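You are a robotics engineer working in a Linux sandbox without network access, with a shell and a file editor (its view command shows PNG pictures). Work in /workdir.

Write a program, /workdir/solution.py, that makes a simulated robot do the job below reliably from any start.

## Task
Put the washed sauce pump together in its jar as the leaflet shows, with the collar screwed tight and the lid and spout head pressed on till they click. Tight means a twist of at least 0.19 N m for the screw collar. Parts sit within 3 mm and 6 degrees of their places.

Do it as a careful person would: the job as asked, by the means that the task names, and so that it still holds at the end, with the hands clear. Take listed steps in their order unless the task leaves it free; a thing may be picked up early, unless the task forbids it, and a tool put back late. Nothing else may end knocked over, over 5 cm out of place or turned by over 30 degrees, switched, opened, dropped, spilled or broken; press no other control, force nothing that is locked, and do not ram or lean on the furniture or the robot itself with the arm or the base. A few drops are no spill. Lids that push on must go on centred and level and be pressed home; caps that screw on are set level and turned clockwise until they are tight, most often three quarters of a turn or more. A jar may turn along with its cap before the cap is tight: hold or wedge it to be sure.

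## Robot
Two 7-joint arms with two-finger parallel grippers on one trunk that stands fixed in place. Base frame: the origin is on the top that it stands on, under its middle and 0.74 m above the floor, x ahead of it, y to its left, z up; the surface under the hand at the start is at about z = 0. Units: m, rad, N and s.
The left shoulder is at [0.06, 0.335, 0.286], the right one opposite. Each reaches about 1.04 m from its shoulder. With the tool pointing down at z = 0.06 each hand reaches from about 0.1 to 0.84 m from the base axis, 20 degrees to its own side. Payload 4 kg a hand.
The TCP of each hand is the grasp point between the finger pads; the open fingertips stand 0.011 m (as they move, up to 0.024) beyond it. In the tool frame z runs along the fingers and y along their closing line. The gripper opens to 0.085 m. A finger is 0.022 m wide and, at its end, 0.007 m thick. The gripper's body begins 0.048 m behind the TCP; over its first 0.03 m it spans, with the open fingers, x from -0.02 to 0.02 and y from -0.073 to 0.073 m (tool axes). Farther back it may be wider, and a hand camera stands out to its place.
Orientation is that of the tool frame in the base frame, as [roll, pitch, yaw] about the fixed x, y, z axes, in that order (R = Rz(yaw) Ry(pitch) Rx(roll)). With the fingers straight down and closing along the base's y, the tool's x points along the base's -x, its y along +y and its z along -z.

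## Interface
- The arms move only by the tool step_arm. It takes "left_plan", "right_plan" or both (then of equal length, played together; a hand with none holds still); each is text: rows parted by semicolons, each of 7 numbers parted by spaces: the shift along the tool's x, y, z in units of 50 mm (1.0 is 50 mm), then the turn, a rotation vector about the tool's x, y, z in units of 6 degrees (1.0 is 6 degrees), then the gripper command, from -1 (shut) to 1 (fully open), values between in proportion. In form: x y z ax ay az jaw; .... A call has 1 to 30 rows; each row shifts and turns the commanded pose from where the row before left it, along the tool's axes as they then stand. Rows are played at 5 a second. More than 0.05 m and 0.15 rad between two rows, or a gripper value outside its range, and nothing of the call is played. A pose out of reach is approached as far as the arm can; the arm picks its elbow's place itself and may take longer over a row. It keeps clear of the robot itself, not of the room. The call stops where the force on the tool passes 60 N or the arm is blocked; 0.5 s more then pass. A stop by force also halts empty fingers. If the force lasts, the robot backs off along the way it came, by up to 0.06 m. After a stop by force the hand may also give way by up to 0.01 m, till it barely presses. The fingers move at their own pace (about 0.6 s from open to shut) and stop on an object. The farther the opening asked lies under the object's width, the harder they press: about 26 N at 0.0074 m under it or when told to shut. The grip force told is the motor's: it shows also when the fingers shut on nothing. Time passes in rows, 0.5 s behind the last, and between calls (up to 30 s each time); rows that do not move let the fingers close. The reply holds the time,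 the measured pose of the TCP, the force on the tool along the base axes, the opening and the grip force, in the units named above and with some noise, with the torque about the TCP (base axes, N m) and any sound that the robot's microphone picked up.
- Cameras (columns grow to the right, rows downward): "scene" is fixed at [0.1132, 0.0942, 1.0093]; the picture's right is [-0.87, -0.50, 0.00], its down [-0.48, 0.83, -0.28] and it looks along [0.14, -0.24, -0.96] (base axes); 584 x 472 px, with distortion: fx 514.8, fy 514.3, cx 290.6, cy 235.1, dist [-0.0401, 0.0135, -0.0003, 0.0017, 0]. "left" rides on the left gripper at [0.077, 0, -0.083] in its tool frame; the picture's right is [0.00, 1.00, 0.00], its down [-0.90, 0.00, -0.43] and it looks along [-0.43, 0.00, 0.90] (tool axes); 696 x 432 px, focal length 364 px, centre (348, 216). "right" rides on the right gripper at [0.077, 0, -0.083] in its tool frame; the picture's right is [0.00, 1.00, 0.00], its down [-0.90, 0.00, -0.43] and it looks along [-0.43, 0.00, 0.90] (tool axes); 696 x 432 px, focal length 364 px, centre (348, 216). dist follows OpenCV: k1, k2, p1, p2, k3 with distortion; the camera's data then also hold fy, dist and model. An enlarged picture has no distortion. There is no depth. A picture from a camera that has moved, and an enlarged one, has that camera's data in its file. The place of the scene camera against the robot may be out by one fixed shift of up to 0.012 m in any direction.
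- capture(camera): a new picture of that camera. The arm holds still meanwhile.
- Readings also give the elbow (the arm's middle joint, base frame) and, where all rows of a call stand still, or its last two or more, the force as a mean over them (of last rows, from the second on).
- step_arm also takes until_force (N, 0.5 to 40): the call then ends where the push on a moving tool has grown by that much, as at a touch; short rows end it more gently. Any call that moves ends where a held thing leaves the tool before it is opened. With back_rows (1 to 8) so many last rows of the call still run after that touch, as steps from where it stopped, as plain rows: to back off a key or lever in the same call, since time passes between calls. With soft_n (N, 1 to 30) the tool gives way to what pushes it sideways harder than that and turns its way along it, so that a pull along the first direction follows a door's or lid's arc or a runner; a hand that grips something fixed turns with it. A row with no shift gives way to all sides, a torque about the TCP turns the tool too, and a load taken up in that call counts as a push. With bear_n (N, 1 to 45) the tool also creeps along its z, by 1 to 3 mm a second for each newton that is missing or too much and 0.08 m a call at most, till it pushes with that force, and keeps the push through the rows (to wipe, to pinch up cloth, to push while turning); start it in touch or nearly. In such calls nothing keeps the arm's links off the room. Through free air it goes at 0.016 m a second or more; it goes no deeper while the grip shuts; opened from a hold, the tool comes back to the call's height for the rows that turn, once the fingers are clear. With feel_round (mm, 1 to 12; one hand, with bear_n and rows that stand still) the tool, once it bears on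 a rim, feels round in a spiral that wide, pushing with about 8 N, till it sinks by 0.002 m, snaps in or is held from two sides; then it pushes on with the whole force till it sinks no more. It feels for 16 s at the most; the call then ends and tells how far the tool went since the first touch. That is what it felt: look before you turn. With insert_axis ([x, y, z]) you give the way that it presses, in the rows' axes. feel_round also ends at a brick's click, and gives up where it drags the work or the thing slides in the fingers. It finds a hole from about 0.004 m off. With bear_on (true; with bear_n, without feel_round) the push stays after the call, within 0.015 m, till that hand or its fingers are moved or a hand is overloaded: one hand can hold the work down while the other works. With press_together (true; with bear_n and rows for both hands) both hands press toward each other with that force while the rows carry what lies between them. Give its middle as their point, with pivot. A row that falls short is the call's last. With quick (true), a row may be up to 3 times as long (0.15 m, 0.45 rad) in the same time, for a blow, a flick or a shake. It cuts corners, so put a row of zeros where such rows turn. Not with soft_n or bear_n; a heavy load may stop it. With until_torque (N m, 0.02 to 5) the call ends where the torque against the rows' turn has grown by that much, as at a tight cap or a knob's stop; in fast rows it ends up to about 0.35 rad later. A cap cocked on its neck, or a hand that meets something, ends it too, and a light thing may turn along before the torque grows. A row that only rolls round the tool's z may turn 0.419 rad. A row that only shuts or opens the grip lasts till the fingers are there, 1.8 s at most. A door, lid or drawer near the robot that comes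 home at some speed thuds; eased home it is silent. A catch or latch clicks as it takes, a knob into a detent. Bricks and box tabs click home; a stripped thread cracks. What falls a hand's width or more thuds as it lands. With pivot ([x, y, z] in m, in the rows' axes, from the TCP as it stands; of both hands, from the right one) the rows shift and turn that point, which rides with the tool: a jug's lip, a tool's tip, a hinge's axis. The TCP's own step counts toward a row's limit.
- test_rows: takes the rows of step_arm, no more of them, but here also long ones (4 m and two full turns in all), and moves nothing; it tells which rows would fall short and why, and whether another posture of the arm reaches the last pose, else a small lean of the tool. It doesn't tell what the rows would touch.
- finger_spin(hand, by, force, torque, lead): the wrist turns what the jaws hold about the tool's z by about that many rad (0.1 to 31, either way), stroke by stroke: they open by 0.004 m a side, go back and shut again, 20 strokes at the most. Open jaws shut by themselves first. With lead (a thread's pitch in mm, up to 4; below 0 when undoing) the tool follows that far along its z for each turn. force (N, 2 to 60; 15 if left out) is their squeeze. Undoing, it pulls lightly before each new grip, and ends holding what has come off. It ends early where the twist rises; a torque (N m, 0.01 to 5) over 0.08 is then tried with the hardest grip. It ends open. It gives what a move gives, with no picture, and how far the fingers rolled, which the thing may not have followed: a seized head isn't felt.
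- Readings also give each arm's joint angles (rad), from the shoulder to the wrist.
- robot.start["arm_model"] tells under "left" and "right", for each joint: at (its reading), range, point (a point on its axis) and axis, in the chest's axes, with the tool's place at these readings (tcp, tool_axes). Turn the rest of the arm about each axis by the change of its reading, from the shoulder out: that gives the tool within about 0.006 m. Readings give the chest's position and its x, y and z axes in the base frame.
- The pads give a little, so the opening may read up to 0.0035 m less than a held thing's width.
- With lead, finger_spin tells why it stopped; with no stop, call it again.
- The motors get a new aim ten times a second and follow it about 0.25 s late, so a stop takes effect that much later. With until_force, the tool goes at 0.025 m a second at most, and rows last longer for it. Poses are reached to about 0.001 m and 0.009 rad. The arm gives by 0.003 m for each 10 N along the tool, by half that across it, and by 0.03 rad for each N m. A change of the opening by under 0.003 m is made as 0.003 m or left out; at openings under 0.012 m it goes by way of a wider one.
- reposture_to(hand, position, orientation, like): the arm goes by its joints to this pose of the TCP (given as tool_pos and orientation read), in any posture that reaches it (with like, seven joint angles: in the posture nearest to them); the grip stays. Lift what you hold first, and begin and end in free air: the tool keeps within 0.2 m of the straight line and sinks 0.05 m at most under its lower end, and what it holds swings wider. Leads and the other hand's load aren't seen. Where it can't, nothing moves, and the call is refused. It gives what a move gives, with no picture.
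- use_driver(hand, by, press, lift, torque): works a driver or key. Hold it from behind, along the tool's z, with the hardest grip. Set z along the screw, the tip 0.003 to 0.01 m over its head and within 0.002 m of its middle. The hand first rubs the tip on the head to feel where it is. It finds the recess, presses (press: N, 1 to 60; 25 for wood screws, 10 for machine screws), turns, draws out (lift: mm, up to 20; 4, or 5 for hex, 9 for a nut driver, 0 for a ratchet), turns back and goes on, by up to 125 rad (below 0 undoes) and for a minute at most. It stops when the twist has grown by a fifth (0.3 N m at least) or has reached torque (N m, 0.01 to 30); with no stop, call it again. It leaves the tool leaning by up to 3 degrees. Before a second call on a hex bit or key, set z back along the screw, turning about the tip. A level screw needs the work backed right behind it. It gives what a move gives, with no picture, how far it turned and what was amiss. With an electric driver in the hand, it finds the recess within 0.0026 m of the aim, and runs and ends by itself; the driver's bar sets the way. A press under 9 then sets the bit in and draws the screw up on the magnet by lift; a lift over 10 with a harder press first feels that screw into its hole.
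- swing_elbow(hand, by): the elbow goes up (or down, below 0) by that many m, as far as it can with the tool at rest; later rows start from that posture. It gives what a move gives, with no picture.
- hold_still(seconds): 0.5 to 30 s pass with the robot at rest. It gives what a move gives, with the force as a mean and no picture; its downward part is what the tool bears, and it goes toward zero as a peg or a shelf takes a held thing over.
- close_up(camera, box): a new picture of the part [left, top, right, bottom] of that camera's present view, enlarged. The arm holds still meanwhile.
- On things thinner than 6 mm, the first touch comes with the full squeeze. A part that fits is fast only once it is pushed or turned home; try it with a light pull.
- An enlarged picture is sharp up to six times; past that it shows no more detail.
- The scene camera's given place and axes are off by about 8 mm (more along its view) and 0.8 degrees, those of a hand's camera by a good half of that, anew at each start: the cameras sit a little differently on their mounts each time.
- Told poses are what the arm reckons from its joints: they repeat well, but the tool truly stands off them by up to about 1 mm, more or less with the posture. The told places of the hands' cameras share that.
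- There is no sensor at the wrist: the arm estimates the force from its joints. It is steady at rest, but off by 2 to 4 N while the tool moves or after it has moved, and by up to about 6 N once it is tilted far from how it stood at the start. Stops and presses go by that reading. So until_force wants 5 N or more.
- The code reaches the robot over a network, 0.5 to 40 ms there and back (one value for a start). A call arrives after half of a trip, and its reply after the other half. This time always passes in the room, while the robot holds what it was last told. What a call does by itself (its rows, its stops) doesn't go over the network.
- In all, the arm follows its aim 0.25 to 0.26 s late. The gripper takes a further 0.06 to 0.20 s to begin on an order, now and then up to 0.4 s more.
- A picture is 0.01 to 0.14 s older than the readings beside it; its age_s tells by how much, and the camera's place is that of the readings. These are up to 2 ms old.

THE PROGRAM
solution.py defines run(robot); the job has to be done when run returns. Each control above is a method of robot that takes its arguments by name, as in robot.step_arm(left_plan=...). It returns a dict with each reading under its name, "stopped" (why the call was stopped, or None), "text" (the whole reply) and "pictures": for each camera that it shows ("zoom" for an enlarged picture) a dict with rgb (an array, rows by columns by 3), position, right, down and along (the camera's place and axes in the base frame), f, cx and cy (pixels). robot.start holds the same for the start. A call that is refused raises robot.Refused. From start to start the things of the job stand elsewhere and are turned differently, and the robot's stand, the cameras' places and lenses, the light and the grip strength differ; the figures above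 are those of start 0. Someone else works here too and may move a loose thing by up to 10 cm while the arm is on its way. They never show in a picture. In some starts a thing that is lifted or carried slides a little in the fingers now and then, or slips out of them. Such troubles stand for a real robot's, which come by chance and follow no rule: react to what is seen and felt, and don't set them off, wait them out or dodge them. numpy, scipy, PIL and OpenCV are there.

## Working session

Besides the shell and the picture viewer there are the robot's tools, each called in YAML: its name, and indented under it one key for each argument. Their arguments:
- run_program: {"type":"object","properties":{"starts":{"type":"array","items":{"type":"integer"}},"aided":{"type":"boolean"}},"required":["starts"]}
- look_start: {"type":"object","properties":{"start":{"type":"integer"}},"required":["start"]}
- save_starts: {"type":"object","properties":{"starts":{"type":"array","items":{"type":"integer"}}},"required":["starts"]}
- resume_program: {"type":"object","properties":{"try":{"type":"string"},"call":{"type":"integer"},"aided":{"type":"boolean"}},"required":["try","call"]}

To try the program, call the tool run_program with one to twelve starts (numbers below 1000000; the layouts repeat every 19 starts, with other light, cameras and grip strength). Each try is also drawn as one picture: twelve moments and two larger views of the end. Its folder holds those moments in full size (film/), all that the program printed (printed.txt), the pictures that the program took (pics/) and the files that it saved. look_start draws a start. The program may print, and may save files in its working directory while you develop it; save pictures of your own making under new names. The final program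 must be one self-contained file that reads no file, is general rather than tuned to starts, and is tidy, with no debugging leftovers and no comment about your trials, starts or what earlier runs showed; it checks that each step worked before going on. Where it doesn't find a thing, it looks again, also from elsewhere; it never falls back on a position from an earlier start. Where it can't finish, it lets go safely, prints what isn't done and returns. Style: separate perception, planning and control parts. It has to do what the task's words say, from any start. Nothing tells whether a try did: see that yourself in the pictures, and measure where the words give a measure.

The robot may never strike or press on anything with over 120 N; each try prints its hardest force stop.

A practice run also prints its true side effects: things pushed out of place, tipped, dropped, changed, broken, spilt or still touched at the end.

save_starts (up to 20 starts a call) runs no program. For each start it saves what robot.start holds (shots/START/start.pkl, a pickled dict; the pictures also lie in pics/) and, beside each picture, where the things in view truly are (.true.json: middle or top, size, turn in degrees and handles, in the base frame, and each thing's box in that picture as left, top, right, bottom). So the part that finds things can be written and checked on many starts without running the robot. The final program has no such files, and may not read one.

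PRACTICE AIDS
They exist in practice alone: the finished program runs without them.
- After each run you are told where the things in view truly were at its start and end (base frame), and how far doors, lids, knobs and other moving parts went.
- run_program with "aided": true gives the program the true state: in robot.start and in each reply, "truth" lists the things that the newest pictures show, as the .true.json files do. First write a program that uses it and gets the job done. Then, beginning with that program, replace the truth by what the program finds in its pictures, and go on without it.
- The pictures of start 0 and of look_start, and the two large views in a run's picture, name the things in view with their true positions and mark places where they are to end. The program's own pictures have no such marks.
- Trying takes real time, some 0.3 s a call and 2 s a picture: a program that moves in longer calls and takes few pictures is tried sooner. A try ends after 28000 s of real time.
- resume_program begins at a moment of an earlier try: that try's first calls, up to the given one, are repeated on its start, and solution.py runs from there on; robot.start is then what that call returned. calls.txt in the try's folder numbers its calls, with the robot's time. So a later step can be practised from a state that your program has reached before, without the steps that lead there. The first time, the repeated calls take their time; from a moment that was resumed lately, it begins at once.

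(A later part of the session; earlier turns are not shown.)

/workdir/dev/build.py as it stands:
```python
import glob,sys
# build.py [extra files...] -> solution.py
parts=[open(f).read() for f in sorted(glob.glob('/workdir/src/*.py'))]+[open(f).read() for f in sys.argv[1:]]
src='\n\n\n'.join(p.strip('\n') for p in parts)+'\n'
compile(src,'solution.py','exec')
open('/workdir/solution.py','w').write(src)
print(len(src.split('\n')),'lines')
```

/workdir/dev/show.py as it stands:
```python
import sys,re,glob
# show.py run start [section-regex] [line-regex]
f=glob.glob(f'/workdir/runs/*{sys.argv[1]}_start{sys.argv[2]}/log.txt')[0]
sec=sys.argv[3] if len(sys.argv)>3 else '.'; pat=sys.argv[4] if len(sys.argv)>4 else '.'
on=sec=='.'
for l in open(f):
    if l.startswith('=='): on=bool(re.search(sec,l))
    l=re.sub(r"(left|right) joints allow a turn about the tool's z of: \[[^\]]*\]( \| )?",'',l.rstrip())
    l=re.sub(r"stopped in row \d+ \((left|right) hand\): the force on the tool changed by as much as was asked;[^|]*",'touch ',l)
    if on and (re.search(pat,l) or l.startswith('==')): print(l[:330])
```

View /workdir/v/a.png

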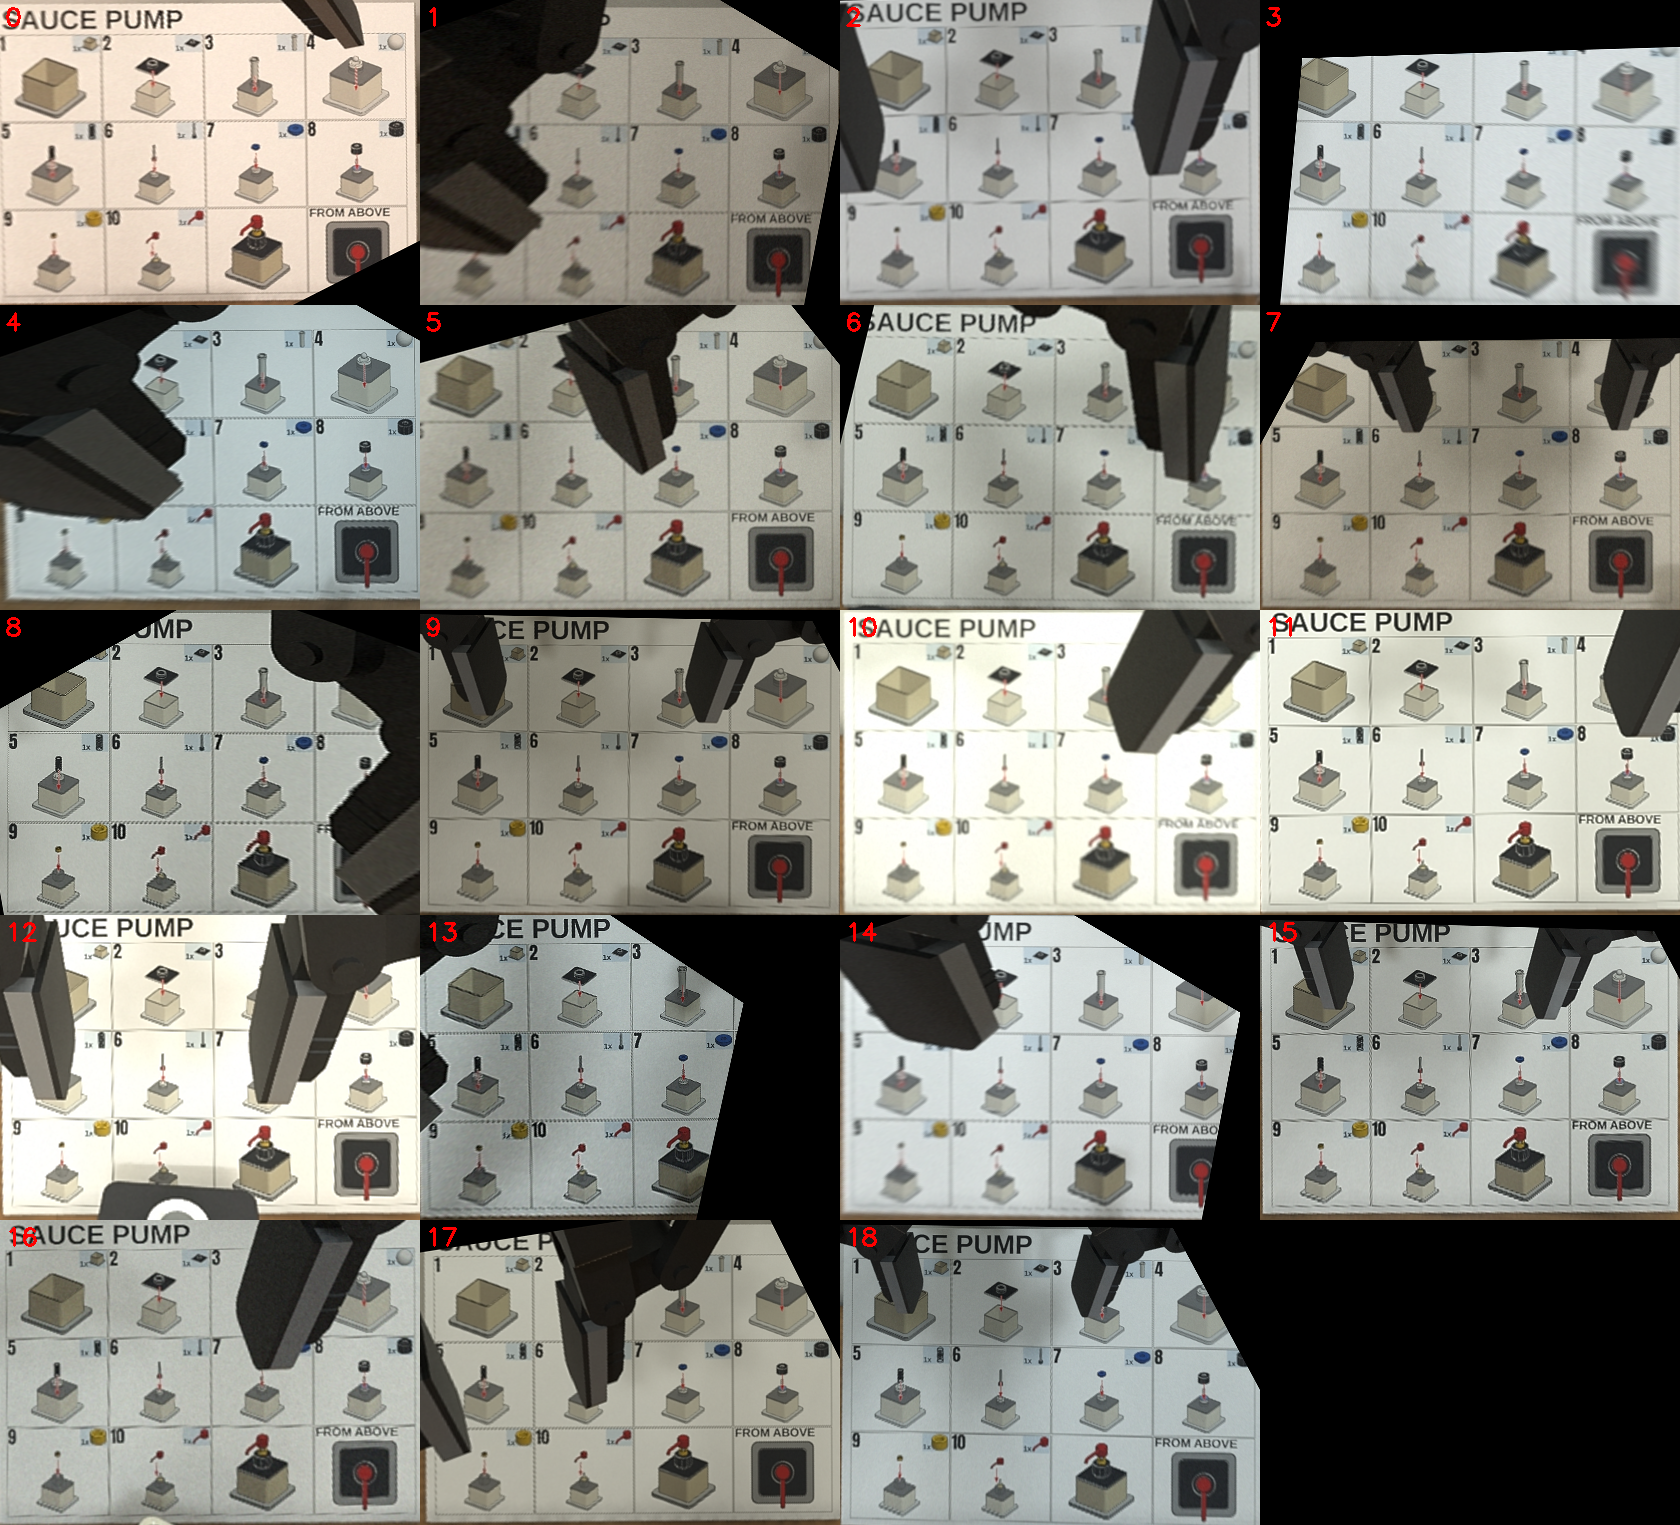

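run_program:
  starts: [109,110,111,112,113,114,115,116]

```text
start 109: the program ran to its end; ended at 1097 s after 543 calls; force stops 0; side effects: none; picture: runs/033_start109/film.png
truly, at the start (base frame, m): sauce jar middle [0.373, 0.006, 0.05], turned -106.0 degrees; pump barrel middle [0.534, -0.05, 0.061], turned -59.0 degrees; valve ball middle [0.26, -0.317, 0.009], turned 60.0 degrees; pump spring middle [0.23, -0.077, 0.029], turned -23.0 degrees; pump plunger middle [0.152, -0.083, 0.048], turned 56.0 degrees; guide bush middle [0.495, -0.301, 0.009], turned 118.0 degrees; portion ring middle [0.363, -0.39, 0.008], turned 131.0 degrees; jar lid middle [0.312, 0.233, 0.017], turned -95.0 degrees; screw collar middle [0.444, 0.402, 0.018], turned 87.0 degrees; spout head middle [0.483, 0.272, 0.016], turned -156.0 degrees; ball rest middle [0.309, -0.135, 0.01], turned -90.0 degrees; leaflet middle [0.688, 0.005, 0.133], turned -90.0 degrees
truly, at the end (base frame, m): sauce jar middle [0.373, 0.006, 0.05], turned -106.0 degrees; portion ring middle [0.374, 0.006, 0.158], turned -168.0 degrees; jar lid middle [0.373, 0.006, 0.109], turned -105.0 degrees; screw collar middle [0.373, 0.006, 0.132], turned 27.0 degrees; spout head middle [0.339, 0.015, 0.196], turned -104.0 degrees
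The lid is in.
The barrel is in.
The ball is in.
The spring is in.
The plunger is in.
The bush is in.
The collar is in.
The ring is in.
The spout is in.

start 110: the program ran to its end; ended at 1207 s after 572 calls; force stops 0; side effects: none; picture: runs/033_start110/film.png
truly, at the start (base frame, m): sauce jar middle [0.289, 0.047, 0.05], turned -177.0 degrees; pump barrel middle [0.339, -0.096, 0.061], turned -116.0 degrees; valve ball middle [0.272, -0.285, 0.009], turned 126.0 degrees; pump spring middle [0.394, -0.301, 0.029], turned -119.0 degrees; pump plunger middle [0.396, -0.247, 0.048], turned 54.0 degrees; guide bush middle [0.422, -0.123, 0.009], turned -12.0 degrees; portion ring middle [0.227, -0.174, 0.008], turned -168.0 degrees; jar lid middle [0.42, 0.35, 0.017], turned 84.0 degrees; screw collar middle [0.233, 0.261, 0.018], turned -3.0 degrees; spout head middle [0.445, 0.067, 0.016], turned 30.0 degrees; leaflet middle [0.619, 0.054, 0.133], turned -87.0 degrees; ball rest middle [0.259, -0.085, 0.01], turned -90.0 degrees
truly, at the end (base frame, m): sauce jar middle [0.289, 0.047, 0.05], turned -177.0 degrees; pump plunger middle [0.29, 0.047, 0.146], turned 85.0 degrees; portion ring middle [0.29, 0.048, 0.158], turned -139.0 degrees; jar lid middle [0.289, 0.047, 0.109], turned 3.0 degrees; screw collar middle [0.289, 0.047, 0.132], turned -27.0 degrees; spout head middle [0.287, 0.083, 0.196], turned -176.0 degrees
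lid: it is no longer where it was seen
The lid is in.
The barrel is in.
The ball is in.
The spring is in.
The plunger is in.
The bush is in.
The collar is in.
The ring is in.
The spout is in.

start 111: the program ran to its end; ended at 1139 s after 574 calls; force stops 0; side effects: none; picture: runs/033_start111/film.png
truly, at the start (base frame, m): sauce jar middle [0.412, 0.029, 0.05], turned -36.0 degrees; pump barrel middle [0.141, 0.025, 0.061], turned -170.0 degrees; valve ball middle [0.452, -0.24, 0.009], turned -103.0 degrees; pump spring middle [0.262, 0.007, 0.029], turned 86.0 degrees; pump plunger middle [0.195, -0.13, 0.048], turned 84.0 degrees; guide bush middle [0.24, -0.353, 0.009], turned 137.0 degrees; portion ring middle [0.437, -0.308, 0.008], turned 47.0 degrees; jar lid middle [0.431, 0.393, 0.017], turned 3.0 degrees; screw collar middle [0.296, 0.236, 0.018], turned 107.0 degrees; spout head middle [0.193, 0.17, 0.016], turned -44.0 degrees; leaflet middle [0.649, -0.039, 0.133], turned -93.0 degrees; ball rest middle [0.309, -0.135, 0.01], turned -90.0 degrees
truly, at the end (base frame, m): sauce jar middle [0.412, 0.029, 0.05], turned -36.0 degrees; pump plunger middle [0.412, 0.029, 0.147], turned 107.0 degrees; portion ring middle [0.412, 0.029, 0.16], turned 77.0 degrees; jar lid middle [0.413, 0.029, 0.11], turned -36.0 degrees; screw collar middle [0.413, 0.029, 0.134], turned 77.0 degrees; spout head middle [0.391, 0.0, 0.197], turned -36.0 degrees
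The lid is in.
The barrel is in.
The ball is in.
The spring is in.
The plunger is in.
The bush is in.
The collar is in.
The ring is in.
The spout is in.

start 112: the program ran to its end; ended at 1260 s after 616 calls; force stops 0; side effects: none; picture: runs/033_start112/film.png
truly, at the start (base frame, m): sauce jar middle [0.363, 0.127, 0.05], turned -156.0 degrees; pump barrel middle [0.497, -0.033, 0.061], turned 18.0 degrees; valve ball middle [0.232, 0.195, 0.009], turned -68.0 degrees; pump spring middle [0.35, -0.355, 0.029], turned 26.0 degrees; pump plunger middle [0.386, -0.014, 0.048], turned 35.0 degrees; portion ring middle [0.51, 0.08, 0.008], turned 55.0 degrees; jar lid middle [0.465, 0.345, 0.017], turned 170.0 degrees; screw collar middle [0.519, 0.195, 0.018], turned -59.0 degrees; spout head middle [0.202, 0.36, 0.016], turned -56.0 degrees; ball rest middle [0.309, -0.085, 0.01], turned -90.0 degrees; leaflet middle [0.68, 0.04, 0.133], turned -91.0 degrees
truly, at the end (base frame, m): sauce jar middle [0.363, 0.127, 0.05], turned -156.0 degrees; pump plunger middle [0.362, 0.127, 0.146], turned 34.0 degrees; portion ring middle [0.363, 0.127, 0.158], turned 58.0 degrees; jar lid middle [0.363, 0.127, 0.109], turned 113.0 degrees; screw collar middle [0.363, 0.127, 0.132], turned -62.0 degrees; spout head middle [0.348, 0.16, 0.195], turned -157.0 degrees
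lid: it is no longer where it was seen
lid: it does not sit between the fingers as it should
The lid is in.
The barrel is in.
The ball is in.
The spring is in.
The plunger is in.
The bush is in.
The collar is in.
The ring is in.
The spout is in.

start 113: the program ran to its end; ended at 1178 s after 577 calls; force stops 0; side effects: none; picture: runs/033_start113/film.png
truly, at the start (base frame, m): sauce jar middle [0.194, -0.018, 0.05], turned 175.0 degrees; pump barrel middle [0.331, -0.27, 0.061], turned -170.0 degrees; valve ball middle [0.352, -0.45, 0.009], turned -37.0 degrees; pump spring middle [0.408, -0.294, 0.029], turned 11.0 degrees; pump plunger middle [0.289, -0.176, 0.048], turned 52.0 degrees; guide bush middle [0.148, -0.275, 0.009], turned -27.0 degrees; portion ring middle [0.266, -0.3, 0.008], turned 130.0 degrees; jar lid middle [0.401, -0.091, 0.017], turned -175.0 degrees; screw collar middle [0.25, 0.176, 0.018], turned -154.0 degrees; spout head middle [0.382, 0.057, 0.016], turned 47.0 degrees; leaflet middle [0.592, -0.079, 0.133], turned -89.0 degrees; ball rest middle [0.259, -0.235, 0.01], turned -90.0 degrees
truly, at the end (base frame, m): sauce jar middle [0.194, -0.018, 0.05], turned 175.0 degrees; portion ring middle [0.194, -0.017, 0.158], turned 159.0 degrees; jar lid middle [0.194, -0.018, 0.109], turned 175.0 degrees; screw collar middle [0.194, -0.018, 0.132], turned 172.0 degrees; spout head middle [0.196, 0.019, 0.196], turned 176.0 degrees; ball rest middle [0.259, -0.235, 0.01], turned -90.0 degrees
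The lid is in.
The barrel is in.
The ball is in.
The spring is in.
The plunger is in.
The bush is in.
collar: it is no longer where it was seen
The collar is in.
The ring is in.
The spout is in.

start 114: the program ran to its end; ended at 1536 s after 724 calls; force stops 0; side effects: none; picture: runs/033_start114/film.png
truly, at the start (base frame, m): sauce jar middle [0.41, -0.096, 0.05], turned -88.0 degrees; pump barrel middle [0.349, -0.364, 0.061], turned -33.0 degrees; valve ball middle [0.395, 0.048, 0.009], turned 100.0 degrees; pump spring middle [0.468, -0.237, 0.029], turned -12.0 degrees; pump plunger middle [0.18, -0.252, 0.048], turned 142.0 degrees; guide bush middle [0.191, -0.399, 0.009], turned 133.0 degrees; portion ring middle [0.222, -0.081, 0.008], turned -18.0 degrees; jar lid middle [0.241, 0.066, 0.017], turned -13.0 degrees; screw collar middle [0.415, 0.256, 0.018], turned -153.0 degrees; spout head middle [0.417, 0.107, 0.016], turned -77.0 degrees; ball rest middle [0.309, -0.235, 0.01], turned -90.0 degrees; leaflet middle [0.677, -0.12, 0.133], turned -88.0 degrees
truly, at the end (base frame, m): sauce jar middle [0.41, -0.096, 0.05], turned -88.0 degrees; pump plunger middle [0.41, -0.097, 0.146], turned 140.0 degrees; portion ring middle [0.41, -0.097, 0.158], turned -50.0 degrees; jar lid middle [0.41, -0.096, 0.109], turned 1.0 degrees; screw collar middle [0.41, -0.096, 0.132], turned -179.0 degrees; spout head middle [0.374, -0.098, 0.195], turned -88.0 degrees; ball rest middle [0.309, -0.235, 0.01], turned -90.0 degrees
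lid: stopped in row 2 (left hand): the held thing left the tool; the commanded pose is now the measured one
The lid is in.
The barrel is in.
The ball is in.
The spring is in.
The plunger is in.
The bush is in.
The collar is in.
The ring is in.
The spout is in.

start 115: the program ran to its end; ended at 1127 s after 563 calls; force stops 0; side effects: none; picture: runs/033_start115/film.png
truly, at the start (base frame, m): sauce jar middle [0.277, 0.047, 0.05], turned 79.0 degrees; pump barrel middle [0.333, -0.242, 0.061], turned -131.0 degrees; valve ball middle [0.544, -0.025, 0.009], turned -121.0 degrees; pump spring middle [0.45, -0.048, 0.029], turned -52.0 degrees; pump plunger middle [0.504, -0.132, 0.048], turned 45.0 degrees; guide bush middle [0.434, -0.154, 0.009], turned 100.0 degrees; portion ring middle [0.342, -0.368, 0.008], turned 117.0 degrees; jar lid middle [0.306, 0.237, 0.017], turned 160.0 degrees; screw collar middle [0.477, 0.02, 0.018], turned 110.0 degrees; spout head middle [0.482, 0.333, 0.016], turned -177.0 degrees; leaflet middle [0.675, 0.035, 0.133], turned -89.0 degrees; ball rest middle [0.309, -0.135, 0.01], turned -90.0 degrees
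truly, at the end (base frame, m): sauce jar middle [0.277, 0.047, 0.05], turned 79.0 degrees; portion ring middle [0.278, 0.046, 0.158], turned 177.0 degrees; jar lid middle [0.277, 0.047, 0.109], turned 170.0 degrees; screw collar middle [0.277, 0.047, 0.132], turned 109.0 degrees; spout head middle [0.313, 0.04, 0.196], turned 79.0 degrees
The lid is in.
The barrel is in.
The ball is in.
The spring is in.
The plunger is in.
bush: it is no longer where it was seen
The bush is in.
The collar is in.
The ring is in.
The spout is in.

start 116: the program ran to its end; ended at 1098 s after 547 calls; force stops 0; side effects: none; picture: runs/033_start116/film.png
truly, at the start (base frame, m): sauce jar middle [0.368, 0.01, 0.05], turned 172.0 degrees; pump barrel middle [0.377, 0.154, 0.061], turned -26.0 degrees; valve ball middle [0.414, -0.35, 0.009], turned 172.0 degrees; pump spring middle [0.186, -0.04, 0.029], turned 101.0 degrees; pump plunger middle [0.516, -0.112, 0.048], turned 108.0 degrees; guide bush middle [0.381, -0.146, 0.009], turned 136.0 degrees; portion ring middle [0.331, -0.381, 0.008], turned 178.0 degrees; jar lid middle [0.188, 0.2, 0.017], turned -117.0 degrees; screw collar middle [0.361, 0.281, 0.018], turned -106.0 degrees; spout head middle [0.296, 0.43, 0.016], turned 149.0 degrees; leaflet middle [0.67, 0.066, 0.133], turned -94.0 degrees; ball rest middle [0.309, -0.135, 0.01], turned -90.0 degrees
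truly, at the end (base frame, m): sauce jar middle [0.368, 0.01, 0.05], turned 172.0 degrees; portion ring middle [0.368, 0.01, 0.158], turned -121.0 degrees; jar lid middle [0.368, 0.01, 0.109], turned -98.0 degrees; screw collar middle [0.368, 0.01, 0.132], turned -133.0 degrees; spout head middle [0.372, 0.045, 0.196], turned 172.0 degrees
The lid is in.
The barrel is in.
The ball is in.
The spring is in.
The plunger is in.
The bush is in.
The collar is in.
The ring is in.
The spout is in.
```

```bash
cd /workdir; grep -l "Stopped" runs/0[23]*/printed.txt | while read f; do echo "$f: $(grep -h Stopped $f | cut -c1-110)"; done; echo; cat dev/drop.py; sed -n 1,40p dev/t21.py
```

```text
runs/020_start30/printed.txt: Stopped: the barrel would not go in. Not put in: barrel, ball, spring, plunger, bush, collar, ring, spout.
runs/020_start33/printed.txt: Stopped: the lid is nowhere to be seen. Not put in: collar, ring, spout.
runs/021_start31/printed.txt: Stopped: the bush would not go in. Not put in: bush, collar, ring, spout.
runs/021_start34/printed.txt: Stopped: the barrel would not go in. Not put in: barrel, ball, spring, plunger, bush, collar, ring, spout.
runs/021_start36/printed.txt: Stopped: the barrel would not go in. Not put in: barrel, ball, spring, plunger, bush, collar, ring, spout.
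runs/021_start37/printed.txt: Stopped: the barrel would not go in. Not put in: barrel, ball, spring, plunger, bush, collar, ring, spout.
runs/021_start39/printed.txt: Stopped: the spring is nowhere to be seen. Not put in: spring, plunger, bush, collar, ring, spout.
runs/021_start40/printed.txt: Stopped: the bush would not go in. Not put in: bush, collar, ring, spout.
runs/021_start41/printed.txt: Stopped: the spring would not go in. Not put in: spring, plunger, bush, collar, ring, spout.
runs/024_start31/printed.txt: Stopped: the spring is nowhere to be seen. Not put in: spring, plunger, bush, collar, ring, spout.
runs/024_start37/printed.txt: Stopped: the plunger would not go in. Not put in: plunger, bush, collar, ring, spout.
runs/027_start40/printed.txt: Stopped: the barrel would not go in. Not put in: barrel, ball, spring, plunger, bush, collar, ring, spout.
runs/027_start44/printed.txt: Stopped: the lid is nowhere to be seen. Not put in: lid, barrel, ball, spring, plunger, bush, collar, ring, sp
runs/030_start59/printed.txt: Stopped: the barrel would not go in. Not put in: barrel, ball, spring, plunger, bush, collar, ring, spout.

# ---- test only: lets parts fall on purpose, to practise the recovery ----
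_rng=[None]; _done=set(); DROP=dict(lid=.25,barrel=.6,ball=.3,spring=.6,plunger=.6,bush=.4,collar=.5,ring=.4,spout=.5)
_carry=Assembly.carry
def _dropping_carry(self,part,goal):
    if _rng[0] is None: _rng[0]=np.random.default_rng(int(abs(_S['robot'].start['left_tool_pos'][0])*1e5)+SEED)
    rng=_rng[0]
    if part.name not in _done:
        _done.add(part.name)
        if rng.random()<DROP[part.name]:
            boxes=loaded_hand(self.grasp,self.hold)
            path=route(self.arm.side,raised(self.arm.aim,.03),goal,boxes,self.bench.obstacles(part.name))
            if path:
                rows=self.arm.line(path,self.CARRY_STEP); k=int(rng.uniform(6,len(rows)-2)) if rng.random()<.5 else int(rng.uniform(5,12))
                k=min(k,len(rows)-2,26); log('!! TEST DROP',part.name,k,len(rows))
                arm=self.arm; poses=[arm.aim]+rows[:k+3]; plan=[]
                for i,(a,b) in enumerate(zip(poses,poses[1:])):
                    arm.asked_opening=0 if i<k-1 else self.grasp.width+.012; plan.append(arm.row(a,b))
                arm.read(arm.robot.step_arm(**{arm.side+'_plan':'; '.join(plan)})); arm.aim=arm.pose
                arm.set_fingers(0); raise Trouble('test drop')
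    return _carry(self,part,goal)
Assembly.carry=_dropping_carry
SEED=0
from fallen import *
import collections
cases=pickle.load(open('dev/cases.pkl','rb')); sel=sys.argv[1].split(','); mod=int(sys.argv[2]); rem=int(sys.argv[3])
res=collections.defaultdict(collections.Counter); T=collections.defaultdict(list)
def settle(th,pose):
    c=[upright(*th.middle(pose)[:2],0,y)@lie for lie in th.lies for y in np.radians(np.arange(0,360,2))]
    if th is THINGS['spout']: return min(c,key=lambda p:np.linalg.norm(p[:3,2]-pose[:3,2])+.1*np.linalg.norm(p[:3,1]-pose[:3,1]))
    return th.on_table(pose)
def gap(B,a,b): return cKDTree(transform(B.poses[a],THINGS[a].shape.surface)).query(transform(B.poses[b],THINGS[b].shape.samples))[0].min()
for i,(s,k,pose) in enumerate(cases):
    part=PARTS[k]
    if (part.name not in sel and sel!=['all'] and str(i) not in sel) or i%mod!=rem: continue
    B=scene(s,k); steps=''; t0=time.time(); p0=pose
    for _ in range(6):
        B.poses[part.name]=pose; ob=B.obstacles(part.name); G=grasps(part,pose,ob)
        if is_standing(pose): plan=plan_insertion(part,pose,G,ob,B.poses['jar'],B.top); c='I'
        else: plan=plan_righting(part,pose,G,ob); c='R'
        if not plan: plan=plan_shift(part,pose,G,ob); c='S'
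        if not plan:
            for o in [o for o in PARTS[k+1:] if o.name in B.poses and gap(B,o.name,part.name)<0.04]:
                q=B.poses[o.name]; ob2=B.obstacles(o.name); pl=plan_shift(o,q,grasps(o,q,ob2),ob2)
                if pl: B.poses[o.name]=pl[1]@inverse(pl[0].tool)@q; steps+='N'; break
            else: steps+='x' if G else 'X'; break
            continue
        steps+=c
        if c=='I': break
        pose=settle(part.thing,plan[1]@inverse(plan[0].tool)@pose)
    res[part.name][steps]+=1; T[part.name].append(time.time()-t0)
    if steps[-1]!='I' or len(steps)>4:
        m=part.thing.middle(p0); B.poses[part.name]=p0; near=min((n for n in B.poses if n!=part.name),key=lambda n:gap(B,n,part.name))
        print(i,s,part.name,steps,np.round(m,3),np.round(p0[:3,2],2),near,flush=True)
for n in res: print(n,dict(res[n]),f'{np.mean(T[n]):.1f} {np.max(T[n]):.1f}')
```

View /workdir/runs/033_start114/film.png

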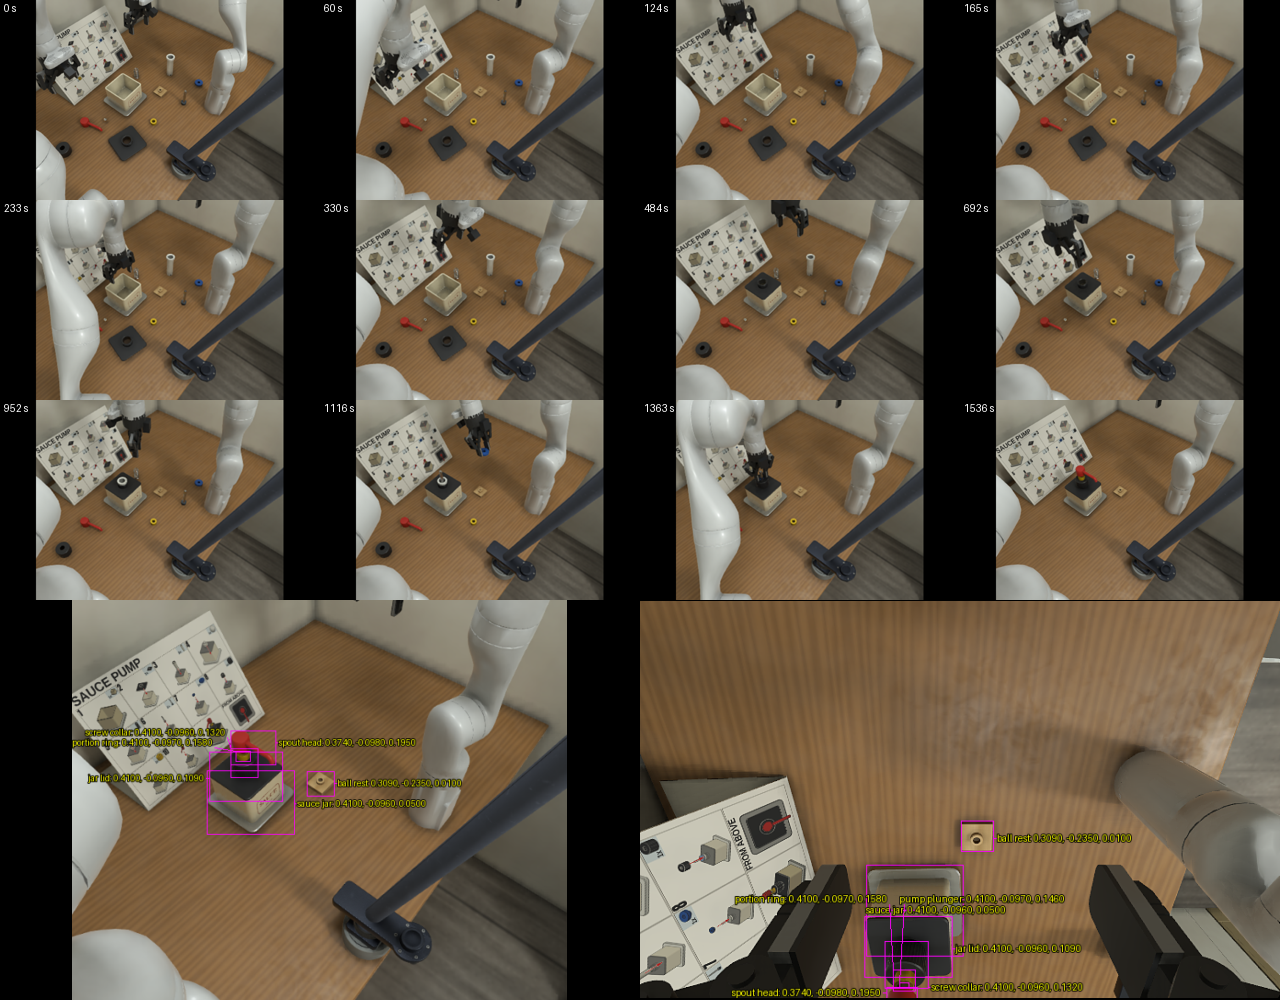

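```bash
cd /workdir && cp solution.py dev/solution_v1.py && python3 dev/show.py 027 44 'lid' 'F |!!|\*\*' | cut -c1-150 | grep -v rate | head -24; python3 dev/build.py dev/spy.py dev/hook.py
```

```text
== lid real 279 cpu 58
  116 repo l t294.4 p 299.7 240.9 320.1 F 1.1 -1.0 -0.7 Tz 0.190 w 85.3 g 0  lid:301 242 17 y177 t0
  117 hold l t295.4 p 299.9 240.7 320.0 F 1.0 -0.9 -0.7 Tz 0.200 w 85.3 g 0  lid:301 242 17 y177 t0
  119 repo l t301.8 p 395.5 241.0 320.0 F 0.6 0.7 -0.1 Tz 0.090 w 85.3 g 0  lid:301 242 17 y177 t0
  120 hold l t302.9 p 395.4 241.0 320.1 F 0.6 0.8 -0.2 Tz 0.090 w 85.3 g 0  lid:301 242 17 y177 t0
   F fit_loose lid pic 121 sup 0.85 d 1.0 0.5 -0.6 err -0.1 -0.1 -0.6 tilt 0.1/0 dyaw -0.1 cpu 4.3
   F plan_insertion lid left pitch 0.00/0.00 cost 0.43 open 0.064 to [0.2218 0.0747 0.1317] cpu 0.1
  123 step l t310.9 p 395.4 241.0 320.1 F 0.7 0.8 -0.2 Tz 0.080 w 64.5 g 0  lid:301 242 17 y177 t0
  124 repo l t313.5 p 300.7 242.0 320.3 F 0.9 0.3 -0.6 Tz 0.040 w 64.5 g 0  lid:301 242 17 y177 t0
  125 step l t314.8 p 300.6 242.4 199.9 F 1.3 -0.7 -0.5 Tz 0.160 w 64.5 g 0  lid:301 242 17 y177 t0
      ** shifted lid [0.301, 0.242, 0.017] 177.0 -> [0.296, 0.242, 0.017] 177.0 0 tool [0.3007, 0.2421, 0.089]
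  126 step l t319.9 p 300.7 242.1 89.0 F 0.3 -1.1 0.4 Tz 0.240 w 64.5 g 0 {'until_force': 10} lid:296 242 17 y177 t0
  127 hold l t320.9 p 300.7 242.1 89.4 F 0.6 -1.3 0.2 Tz 0.230 w 64.5 g 0  lid:240 240 17 y175 t0
   F fit_resting lid pic 128 sup 0.18 d -8.6 -6.1 0.1 err 52.3 -4.3 -0.4 tilt 0.1/0 dyaw 0.8 cpu 0.5
!! lid: it is no longer where it was seen
  129 step l t323.6 p 300.4 242.0 319.6 F 0.6 -0.8 0.2 Tz 0.160 w 64.5 g 0  lid:240 240 17 y175 t0
  130 repo l t326.0 p 221.3 73.6 319.7 F -0.1 -0.7 1.1 Tz 0.150 w 64.5 g 0  lid:240 240 17 y175 t0
  131 hold l t327.0 p 221.6 74.1 319.8 F -0.1 -0.8 1.2 Tz 0.160 w 64.5 g 0  lid:240 240 17 y175 t0
   F fit_resting jar pic 132 sup 0.67 d -0.6 -1.1 -0.1 err 0.2 0.6 -0.5 tilt 0.1/0 dyaw -0.1 cpu 0.5
  133 repo l t329.3 p 300.8 241.4 319.9 F 1.4 -0.6 -0.1 Tz 0.210 w 64.5 g 0  lid:240 240 17 y175 t0
  134 hold l t330.4 p 300.8 241.3 319.9 F 1.5 -0.6 0.1 Tz 0.200 w 64.5 g 0  lid:240 240 17 y175 t0
  136 repo l t334.9 p 301.0 337.2 319.7 F 1.6 -2.0 0.2 Tz 0.060 w 64.5 g 0  lid:240 240 17 y175 t0
  137 hold l t335.9 p 301.0 337.2 319.6 F 1.7 -2.0 0.0 Tz 0.060 w 64.5 g 0  lid:240 240 17 y175 t0
   F fit_loose lid pic 138 sup 0.21 d -18.0 -4.8 -0.4 err 42.8 -2.9 -0.4 tilt 0.0/0 dyaw 0.4 cpu 12.6
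2103 lines
```

run_program:
  starts: [114,112,111]
  aided: true

```text
start 114: the program ran to its end; ended at 1546 s after 727 calls; force stops 0; side effects: none; picture: runs/034_start114/film.png
truly, at the start (base frame, m): sauce jar middle [0.41, -0.096, 0.05], turned -88.0 degrees; pump barrel middle [0.349, -0.364, 0.061], turned -33.0 degrees; valve ball middle [0.395, 0.048, 0.009], turned 100.0 degrees; pump spring middle [0.468, -0.237, 0.029], turned -12.0 degrees; pump plunger middle [0.18, -0.252, 0.048], turned 142.0 degrees; guide bush middle [0.191, -0.399, 0.009], turned 133.0 degrees; portion ring middle [0.222, -0.081, 0.008], turned -18.0 degrees; jar lid middle [0.241, 0.066, 0.017], turned -13.0 degrees; screw collar middle [0.415, 0.256, 0.018], turned -153.0 degrees; spout head middle [0.417, 0.107, 0.016], turned -77.0 degrees; ball rest middle [0.309, -0.235, 0.01], turned -90.0 degrees; leaflet middle [0.677, -0.12, 0.133], turned -88.0 degrees
truly, at the end (base frame, m): sauce jar middle [0.41, -0.096, 0.05], turned -88.0 degrees; pump plunger middle [0.41, -0.097, 0.146], turned 142.0 degrees; portion ring middle [0.41, -0.097, 0.158], turned -48.0 degrees; jar lid middle [0.41, -0.096, 0.109], turned 2.0 degrees; screw collar middle [0.41, -0.096, 0.132], turned -177.0 degrees; spout head middle [0.375, -0.099, 0.195], turned -88.0 degrees; ball rest middle [0.309, -0.235, 0.01], turned -90.0 degrees
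lid: stopped in row 2 (left hand): the held thing left the tool; the commanded pose is now the measured one

start 112: the program ran to its end; ended at 1253 s after 601 calls; force stops 0; side effects: none; picture: runs/034_start112/film.png
truly, at the start (base frame, m): sauce jar middle [0.363, 0.127, 0.05], turned -156.0 degrees; pump barrel middle [0.497, -0.033, 0.061], turned 18.0 degrees; valve ball middle [0.232, 0.195, 0.009], turned -68.0 degrees; pump spring middle [0.35, -0.355, 0.029], turned 26.0 degrees; pump plunger middle [0.386, -0.014, 0.048], turned 35.0 degrees; portion ring middle [0.51, 0.08, 0.008], turned 55.0 degrees; jar lid middle [0.465, 0.345, 0.017], turned 170.0 degrees; screw collar middle [0.519, 0.195, 0.018], turned -59.0 degrees; spout head middle [0.202, 0.36, 0.016], turned -56.0 degrees; ball rest middle [0.309, -0.085, 0.01], turned -90.0 degrees; leaflet middle [0.68, 0.04, 0.133], turned -91.0 degrees
truly, at the end (base frame, m): sauce jar middle [0.363, 0.127, 0.05], turned -156.0 degrees; pump plunger middle [0.362, 0.127, 0.146], turned 35.0 degrees; portion ring middle [0.362, 0.127, 0.158], turned 57.0 degrees; jar lid middle [0.363, 0.127, 0.109], turned 113.0 degrees; screw collar middle [0.363, 0.127, 0.132], turned -84.0 degrees; spout head middle [0.348, 0.159, 0.196], turned -156.0 degrees
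spring: stopped in row 7 (right hand): the held thing left the tool; the commanded pose is now the measured one

start 111: the program ran to its end; ended at 1097 s after 545 calls; force stops 0; side effects: none; picture: runs/034_start111/film.png
truly, at the start (base frame, m): sauce jar middle [0.412, 0.029, 0.05], turned -36.0 degrees; pump barrel middle [0.141, 0.025, 0.061], turned -170.0 degrees; valve ball middle [0.452, -0.24, 0.009], turned -103.0 degrees; pump spring middle [0.262, 0.007, 0.029], turned 86.0 degrees; pump plunger middle [0.195, -0.13, 0.048], turned 84.0 degrees; guide bush middle [0.24, -0.353, 0.009], turned 137.0 degrees; portion ring middle [0.437, -0.308, 0.008], turned 47.0 degrees; jar lid middle [0.431, 0.393, 0.017], turned 3.0 degrees; screw collar middle [0.296, 0.236, 0.018], turned 107.0 degrees; spout head middle [0.193, 0.17, 0.016], turned -44.0 degrees; leaflet middle [0.649, -0.039, 0.133], turned -93.0 degrees; ball rest middle [0.309, -0.135, 0.01], turned -90.0 degrees
truly, at the end (base frame, m): sauce jar middle [0.413, 0.029, 0.05], turned -36.0 degrees; pump plunger middle [0.413, 0.029, 0.147], turned 111.0 degrees; portion ring middle [0.414, 0.029, 0.16], turned 75.0 degrees; jar lid middle [0.413, 0.029, 0.11], turned -36.0 degrees; screw collar middle [0.413, 0.029, 0.133], turned 79.0 degrees; spout head middle [0.392, -0.001, 0.197], turned -35.0 degrees
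```

```bash
cd /workdir && python3 dev/show.py 034 114 'barrel|ball|spring|lid' ' F [a-z]|!!|\*\*|==' | grep -v 'F rate' | cut -c1-150 | head -70
```

```text
== lid real 198 cpu 69
   F fit_loose lid pic 144 sup 0.82 d 0.6 0.4 -0.1 err 0.4 -0.5 -0.1 tilt 0.0/0 dyaw -0.4 cpu 4.5
   F plan_insertion lid left pitch 0.00/0.00 cost 0.01 open 0.064 to [ 0.4101 -0.0964  0.1325] cpu 0.1
   F fit_resting jar pic 151 sup 0.74 d -0.1 -0.1 -0.3 err 0.0 -0.5 0.1 tilt 0.1/0 dyaw -0.1 cpu 0.4
   F fit_resting lid pic 158 sup 0.77 d -0.4 -0.3 0.1 err 0.0 -0.8 0.0 tilt 0.0/0 dyaw -0.4 cpu 0.5
   F fit_resting lid pic 161 sup 0.75 d -0.2 0.1 -0.0 err -0.2 -0.7 -0.0 tilt 0.1/0 dyaw -0.4 cpu 0.4
   F fit_held lid pic 167 sup 0.77 d 0.2 0.3 -0.1 err -0.8 -0.2 -0.3 tilt 0.2/0 dyaw 0.1 cpu 0.6
   F fit_threaded lid pic 184 sup 0.77 d -0.2 0.1 0.1 err -0.1 -0.3 0.1 tilt 0.2/0 dyaw -0.0 cpu 0.7
!! lid: stopped in row 2 (left hand): the held thing left the tool; the commanded pose is now the measured one
   F fit_resting jar pic 197 sup 0.58 d 0.7 1.2 0.1 err 0.8 0.8 0.4 tilt 0.1/0 dyaw -0.3 cpu 0.5
   F scan jar views 1 0.10 err -10.3 -52.8 0.4 tilt 0.1/0 dyaw -15.7 cpu 1.1
   F scan jar views 8 0.57 err -0.4 -1.3 0.4 tilt 0.1/0 dyaw -0.2 ; 0.23 err 1.7 -17.4 0.2 tilt 0.1/0 dyaw -0.3 cpu 9.5
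   F fit_resting jar pic 227 sup 0.45 d 0.3 1.5 -0.0 err -0.1 0.2 0.4 tilt 0.2/0 dyaw -0.4 cpu 0.6
   F fit_resting jar pic 230 sup 0.39 d -2.4 16.0 0.4 err -0.7 -1.4 0.6 tilt 0.4/0 dyaw -0.2 cpu 0.6
   F scan jar views 16 0.59 err -0.9 -1.2 0.3 tilt 0.2/0 dyaw -0.2 ; 0.21 err 1.0 -15.9 0.1 tilt 0.1/0 dyaw -12.3 cpu 15.0
   F fit_resting jar pic 283 sup 0.45 d 0.4 1.2 -0.0 err -0.5 0.0 0.3 tilt 0.3/0 dyaw -0.4 cpu 0.5
   F fit_resting jar pic 286 sup 0.55 d -2.4 15.4 0.2 err -1.4 -0.5 0.3 tilt 0.2/0 dyaw -1.5 cpu 0.5
   F scan jar views 16 0.58 err -1.0 -1.3 0.4 tilt 0.2/0 dyaw -0.2 ; 0.25 err -3.1 8.8 0.3 tilt 0.1/0 dyaw 7.9 cpu 16.8
   F fit_resting jar pic 339 sup 0.46 d 0.3 1.3 -0.0 err -0.7 -0.1 0.4 tilt 0.3/0 dyaw -0.3 cpu 0.6
   F fit_resting jar pic 342 sup 0.52 d 4.2 -8.7 0.0 err 1.1 0.0 0.4 tilt 0.1/0 dyaw -0.3 cpu 0.6
   F fit_threaded lid pic 348 sup 0.73 d 1.4 0.3 0.5 err -0.1 -0.4 0.5 tilt 0.1/0 dyaw -0.3 cpu 0.8
   F felt lid force 28 off -0.2
!! The lid is in.
== barrel real 453 cpu 128
   F fit_loose barrel pic 363 sup 0.83 d 1.3 -0.5 0.0 err -0.5 0.1 0.0 tilt 0.2/0 cpu 2.7
   F plan_insertion barrel right pitch 0.00/0.00 cost 0.01 open 0.062 to [ 0.4086 -0.0967  0.1485] cpu 0.4
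   F fit_resting barrel pic 370 sup 0.81 d -0.3 0.3 0.2 err -0.8 0.4 0.2 tilt 0.1/0 cpu 0.2
   F fit_resting barrel pic 373 sup 0.79 d 0.0 0.1 -0.2 err -0.8 0.5 0.0 tilt 0.0/0 cpu 0.2
   F fit_held barrel pic 380 sup 0.72 d 0.3 -0.3 -0.0 err -0.6 -0.3 0.2 tilt 0.2/0 cpu 0.3
   F fit_resting lid pic 381 sup 0.80 d 1.4 -0.2 0.2 err -0.0 -0.9 0.2 tilt 0.1/0 dyaw -0.3 cpu 0.5
   F fit_threaded barrel pic 397 sup 0.86 d 0.4 0.1 0.5 err 0.4 0.2 0.5 tilt 0.5/0 cpu 0.6
!! The barrel is in.
== ball real 494 cpu 136
   F fit_loose ball pic 404 sup 0.67 d -0.4 -1.7 -0.0 err 0.2 -1.0 -0.1 tilt 0.0/0 cpu 0.4
   F plan_insertion ball right pitch 0.00/0.00 cost 0.16 open 0.038 to [ 0.41   -0.0969  0.1605] cpu 0.2
   F fit_resting ball pic 411 sup 0.69 d -0.4 0.6 0.1 err -0.1 -0.4 -0.0 tilt 0.0/0 cpu 0.1
   F fit_resting ball pic 414 sup 0.71 d -0.1 0.0 0.2 err -0.3 -0.4 0.1 tilt 0.0/0 cpu 0.1
   F fit_resting barrel pic 420 sup 0.86 d -0.1 -0.0 0.1 err -0.1 0.0 0.1 tilt 0.0/0 cpu 0.3
   F bore pic 434 ball 1.17 spring 0.27
!! The ball is in.
== spring real 526 cpu 143
   F fit_loose spring pic 441 sup 0.66 d -3.0 -0.6 0.1 err -0.7 -1.1 0.1 tilt 0.1/0 cpu 3.0
   F plan_insertion spring right pitch 0.00/0.00 cost 0.00 open 0.044 to [ 0.41   -0.0969  0.1603] cpu 0.2
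   F fit_resting spring pic 448 sup 0.69 d -0.1 0.2 0.0 err -0.8 -0.8 0.1 tilt 0.1/0 cpu 0.4
   F fit_resting spring pic 451 sup 0.68 d 0.2 0.4 0.0 err -0.6 -0.4 0.2 tilt 0.1/0 cpu 0.3
   F fit_resting barrel pic 457 sup 0.85 d -0.0 0.0 0.1 err -0.1 0.1 0.1 tilt 0.0/0 cpu 0.3
   F bore pic 471 ball 0.91 spring 0.89
!! The spring is in.
```

```bash
cd /workdir && python3 dev/show.py 034 111 'lid' | grep -v 'F rate' | cut -c1-150 | tail -32; grep -n "lid" runs/033_start112/printed.txt
```

```text
  141 step l t337.6 p 431.2 392.5 39.9 F -0.9 0.1 3.2 Tz 0.080 w 44.0 g 24  lid:431 392 17 y3 t0
  142 hold l t338.6 p 431.2 392.5 39.9 F -0.6 0.6 2.5 Tz 0.080 w 44.0 g 24  lid:431 392 17 y3 t0
  143 step l t345.1 p 416.0 101.6 191.0 F -0.6 0.4 -1.1 Tz 0.180 w 44.0 g 23  lid:416 102 168 y-28 t0
  144 step l t346.6 p 411.6 28.7 190.4 F 0.9 0.7 -0.9 Tz -0.110 w 44.0 g 23  lid:412 29 168 y-36 t0
  145 hold l t347.6 p 411.8 29.1 190.7 F 0.9 0.7 -0.7 Tz -0.110 w 44.0 g 23  lid:412 29 168 y-36 t0
   F fit_held lid pic 146 sup 0.74 d -0.2 -0.2 -0.1 err -0.0 0.2 -0.9 tilt 0.1/0 dyaw -0.0 cpu 0.5
  147 step l t349.6 p 411.7 29.0 156.1 F -1.0 0.4 0.2 Tz 0.060 w 44.0 g 24  lid:412 29 133 y-35 t0
  148 step l t350.9 p 412.0 29.1 144.6 F 0.8 -0.4 1.0 Tz 0.040 w 44.0 g 24 {'until_force': 8} lid:412 29 121 y-35 t0
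  149 hold l t351.9 p 411.9 29.0 145.0 F 0.7 -0.1 1.5 Tz 0.020 w 44.0 g 23  lid:412 29 122 y-35 t0
  150 step l t352.6 p 412.1 29.0 143.6 F 1.0 -0.3 1.1 Tz 0.050 w 44.0 g 24  lid:412 29 121 y-35 t0
  151 hold l t353.6 p 412.1 29.0 143.9 F 0.9 -0.3 1.0 Tz 0.040 w 44.0 g 24  lid:412 29 121 y-35 t0
  152 step l t355.5 p 412.4 28.8 133.1 F -0.6 0.5 2.5 Tz 0.090 w 44.0 g 24 {'until_force': 8} lid:412 29 110 y-36 t0 STOP touch
  153 step l t358.1 p 412.7 28.8 132.7 F -3.7 2.9 16.3 Tz 0.290 w 44.0 g 24 {'until_force': 22} lid:413 29 110 y-36 t0
  154 step l t360.2 p 412.5 28.8 132.9 F -0.7 -1.0 1.2 Tz 0.010 w 64.5 g 0  lid:412 29 110 y-36 t0  heard: snap
  155 step l t361.5 p 412.8 29.0 177.0 F 0.4 0.2 -0.1 Tz -0.110 w 64.5 g 0  lid:412 29 110 y-36 t0
  156 step l t363.2 p 411.8 29.4 320.9 F -0.7 -1.0 -0.2 Tz -0.070 w 64.5 g 0  lid:412 29 110 y-36 t0
  157 repo l t364.6 p 412.2 29.1 320.1 F 0.3 -0.1 -0.2 Tz -0.130 w 64.5 g 0  lid:412 29 110 y-36 t0
  158 step l t365.9 p 412.4 29.3 199.7 F 0.4 0.8 1.7 Tz 0.100 w 64.5 g 0  lid:412 29 110 y-36 t0
  159 step l t367.0 p 412.2 29.0 186.3 F -0.1 0.7 2.8 Tz 0.190 w 64.5 g 0 {'until_force': 10} lid:412 29 110 y-36 t0
  160 step l t368.9 p 412.2 29.0 186.3 F -0.1 0.7 2.7 Tz 0.190 w 85.3 g 0  lid:412 29 110 y-36 t0
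  161 hold l t370.0 p 412.2 29.0 186.3 F -0.1 0.8 2.8 Tz 0.170 w 85.3 g 0  lid:412 29 110 y-36 t0
   F fit_threaded lid pic 162 sup 0.76 d 0.4 -0.7 0.6 err 0.6 -0.7 -0.4 tilt 0.2/0 dyaw 0.0 cpu 0.7
  163 step l t372.6 p 412.2 29.0 186.2 F -0.1 0.6 2.7 Tz 0.160 w 31.6 g 0  lid:412 29 110 y-36 t0
  164 step l t374.2 p 411.8 29.0 320.6 F 0.1 0.7 -0.6 Tz 0.020 w 31.6 g 0  lid:412 29 110 y-36 t0
  165 repo l t374.9 p 412.2 28.2 320.1 F 0.4 0.3 -0.4 Tz 0.050 w 31.6 g 0  lid:412 29 110 y-36 t0
  166 step l t376.2 p 412.6 28.5 199.6 F -0.4 1.0 0.5 Tz -0.020 w 31.6 g 0  lid:412 29 110 y-36 t0
  167 step l t378.1 p 412.6 28.6 164.5 F -0.8 0.2 1.2 Tz 0.100 w 31.6 g 0 {'until_force': 10} lid:412 29 110 y-36 t0
  168 step l t379.1 p 412.8 28.6 154.8 F -0.1 -0.5 0.5 Tz 0.120 w 31.6 g 0 {'until_force': 8} lid:412 29 110 y-36 t0
  169 step l t383.5 p 411.8 27.6 150.5 F -1.7 -1.4 6.7 Tz 0.100 w 28.8 g 4 {'until_force': 28} lid:412 29 110 y-36 t0 STOP touch
  170 step l t384.4 p 413.1 28.7 189.5 F 0.7 -0.5 -1.1 Tz 0.060 w 31.6 g 0  lid:412 29 110 y-36 t0
   F felt lid force 28 off 0.8
!! The lid is in.
1:lid: it is no longer where it was seen
2:lid: it does not sit between the fingers as it should
3:The lid is in.
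```

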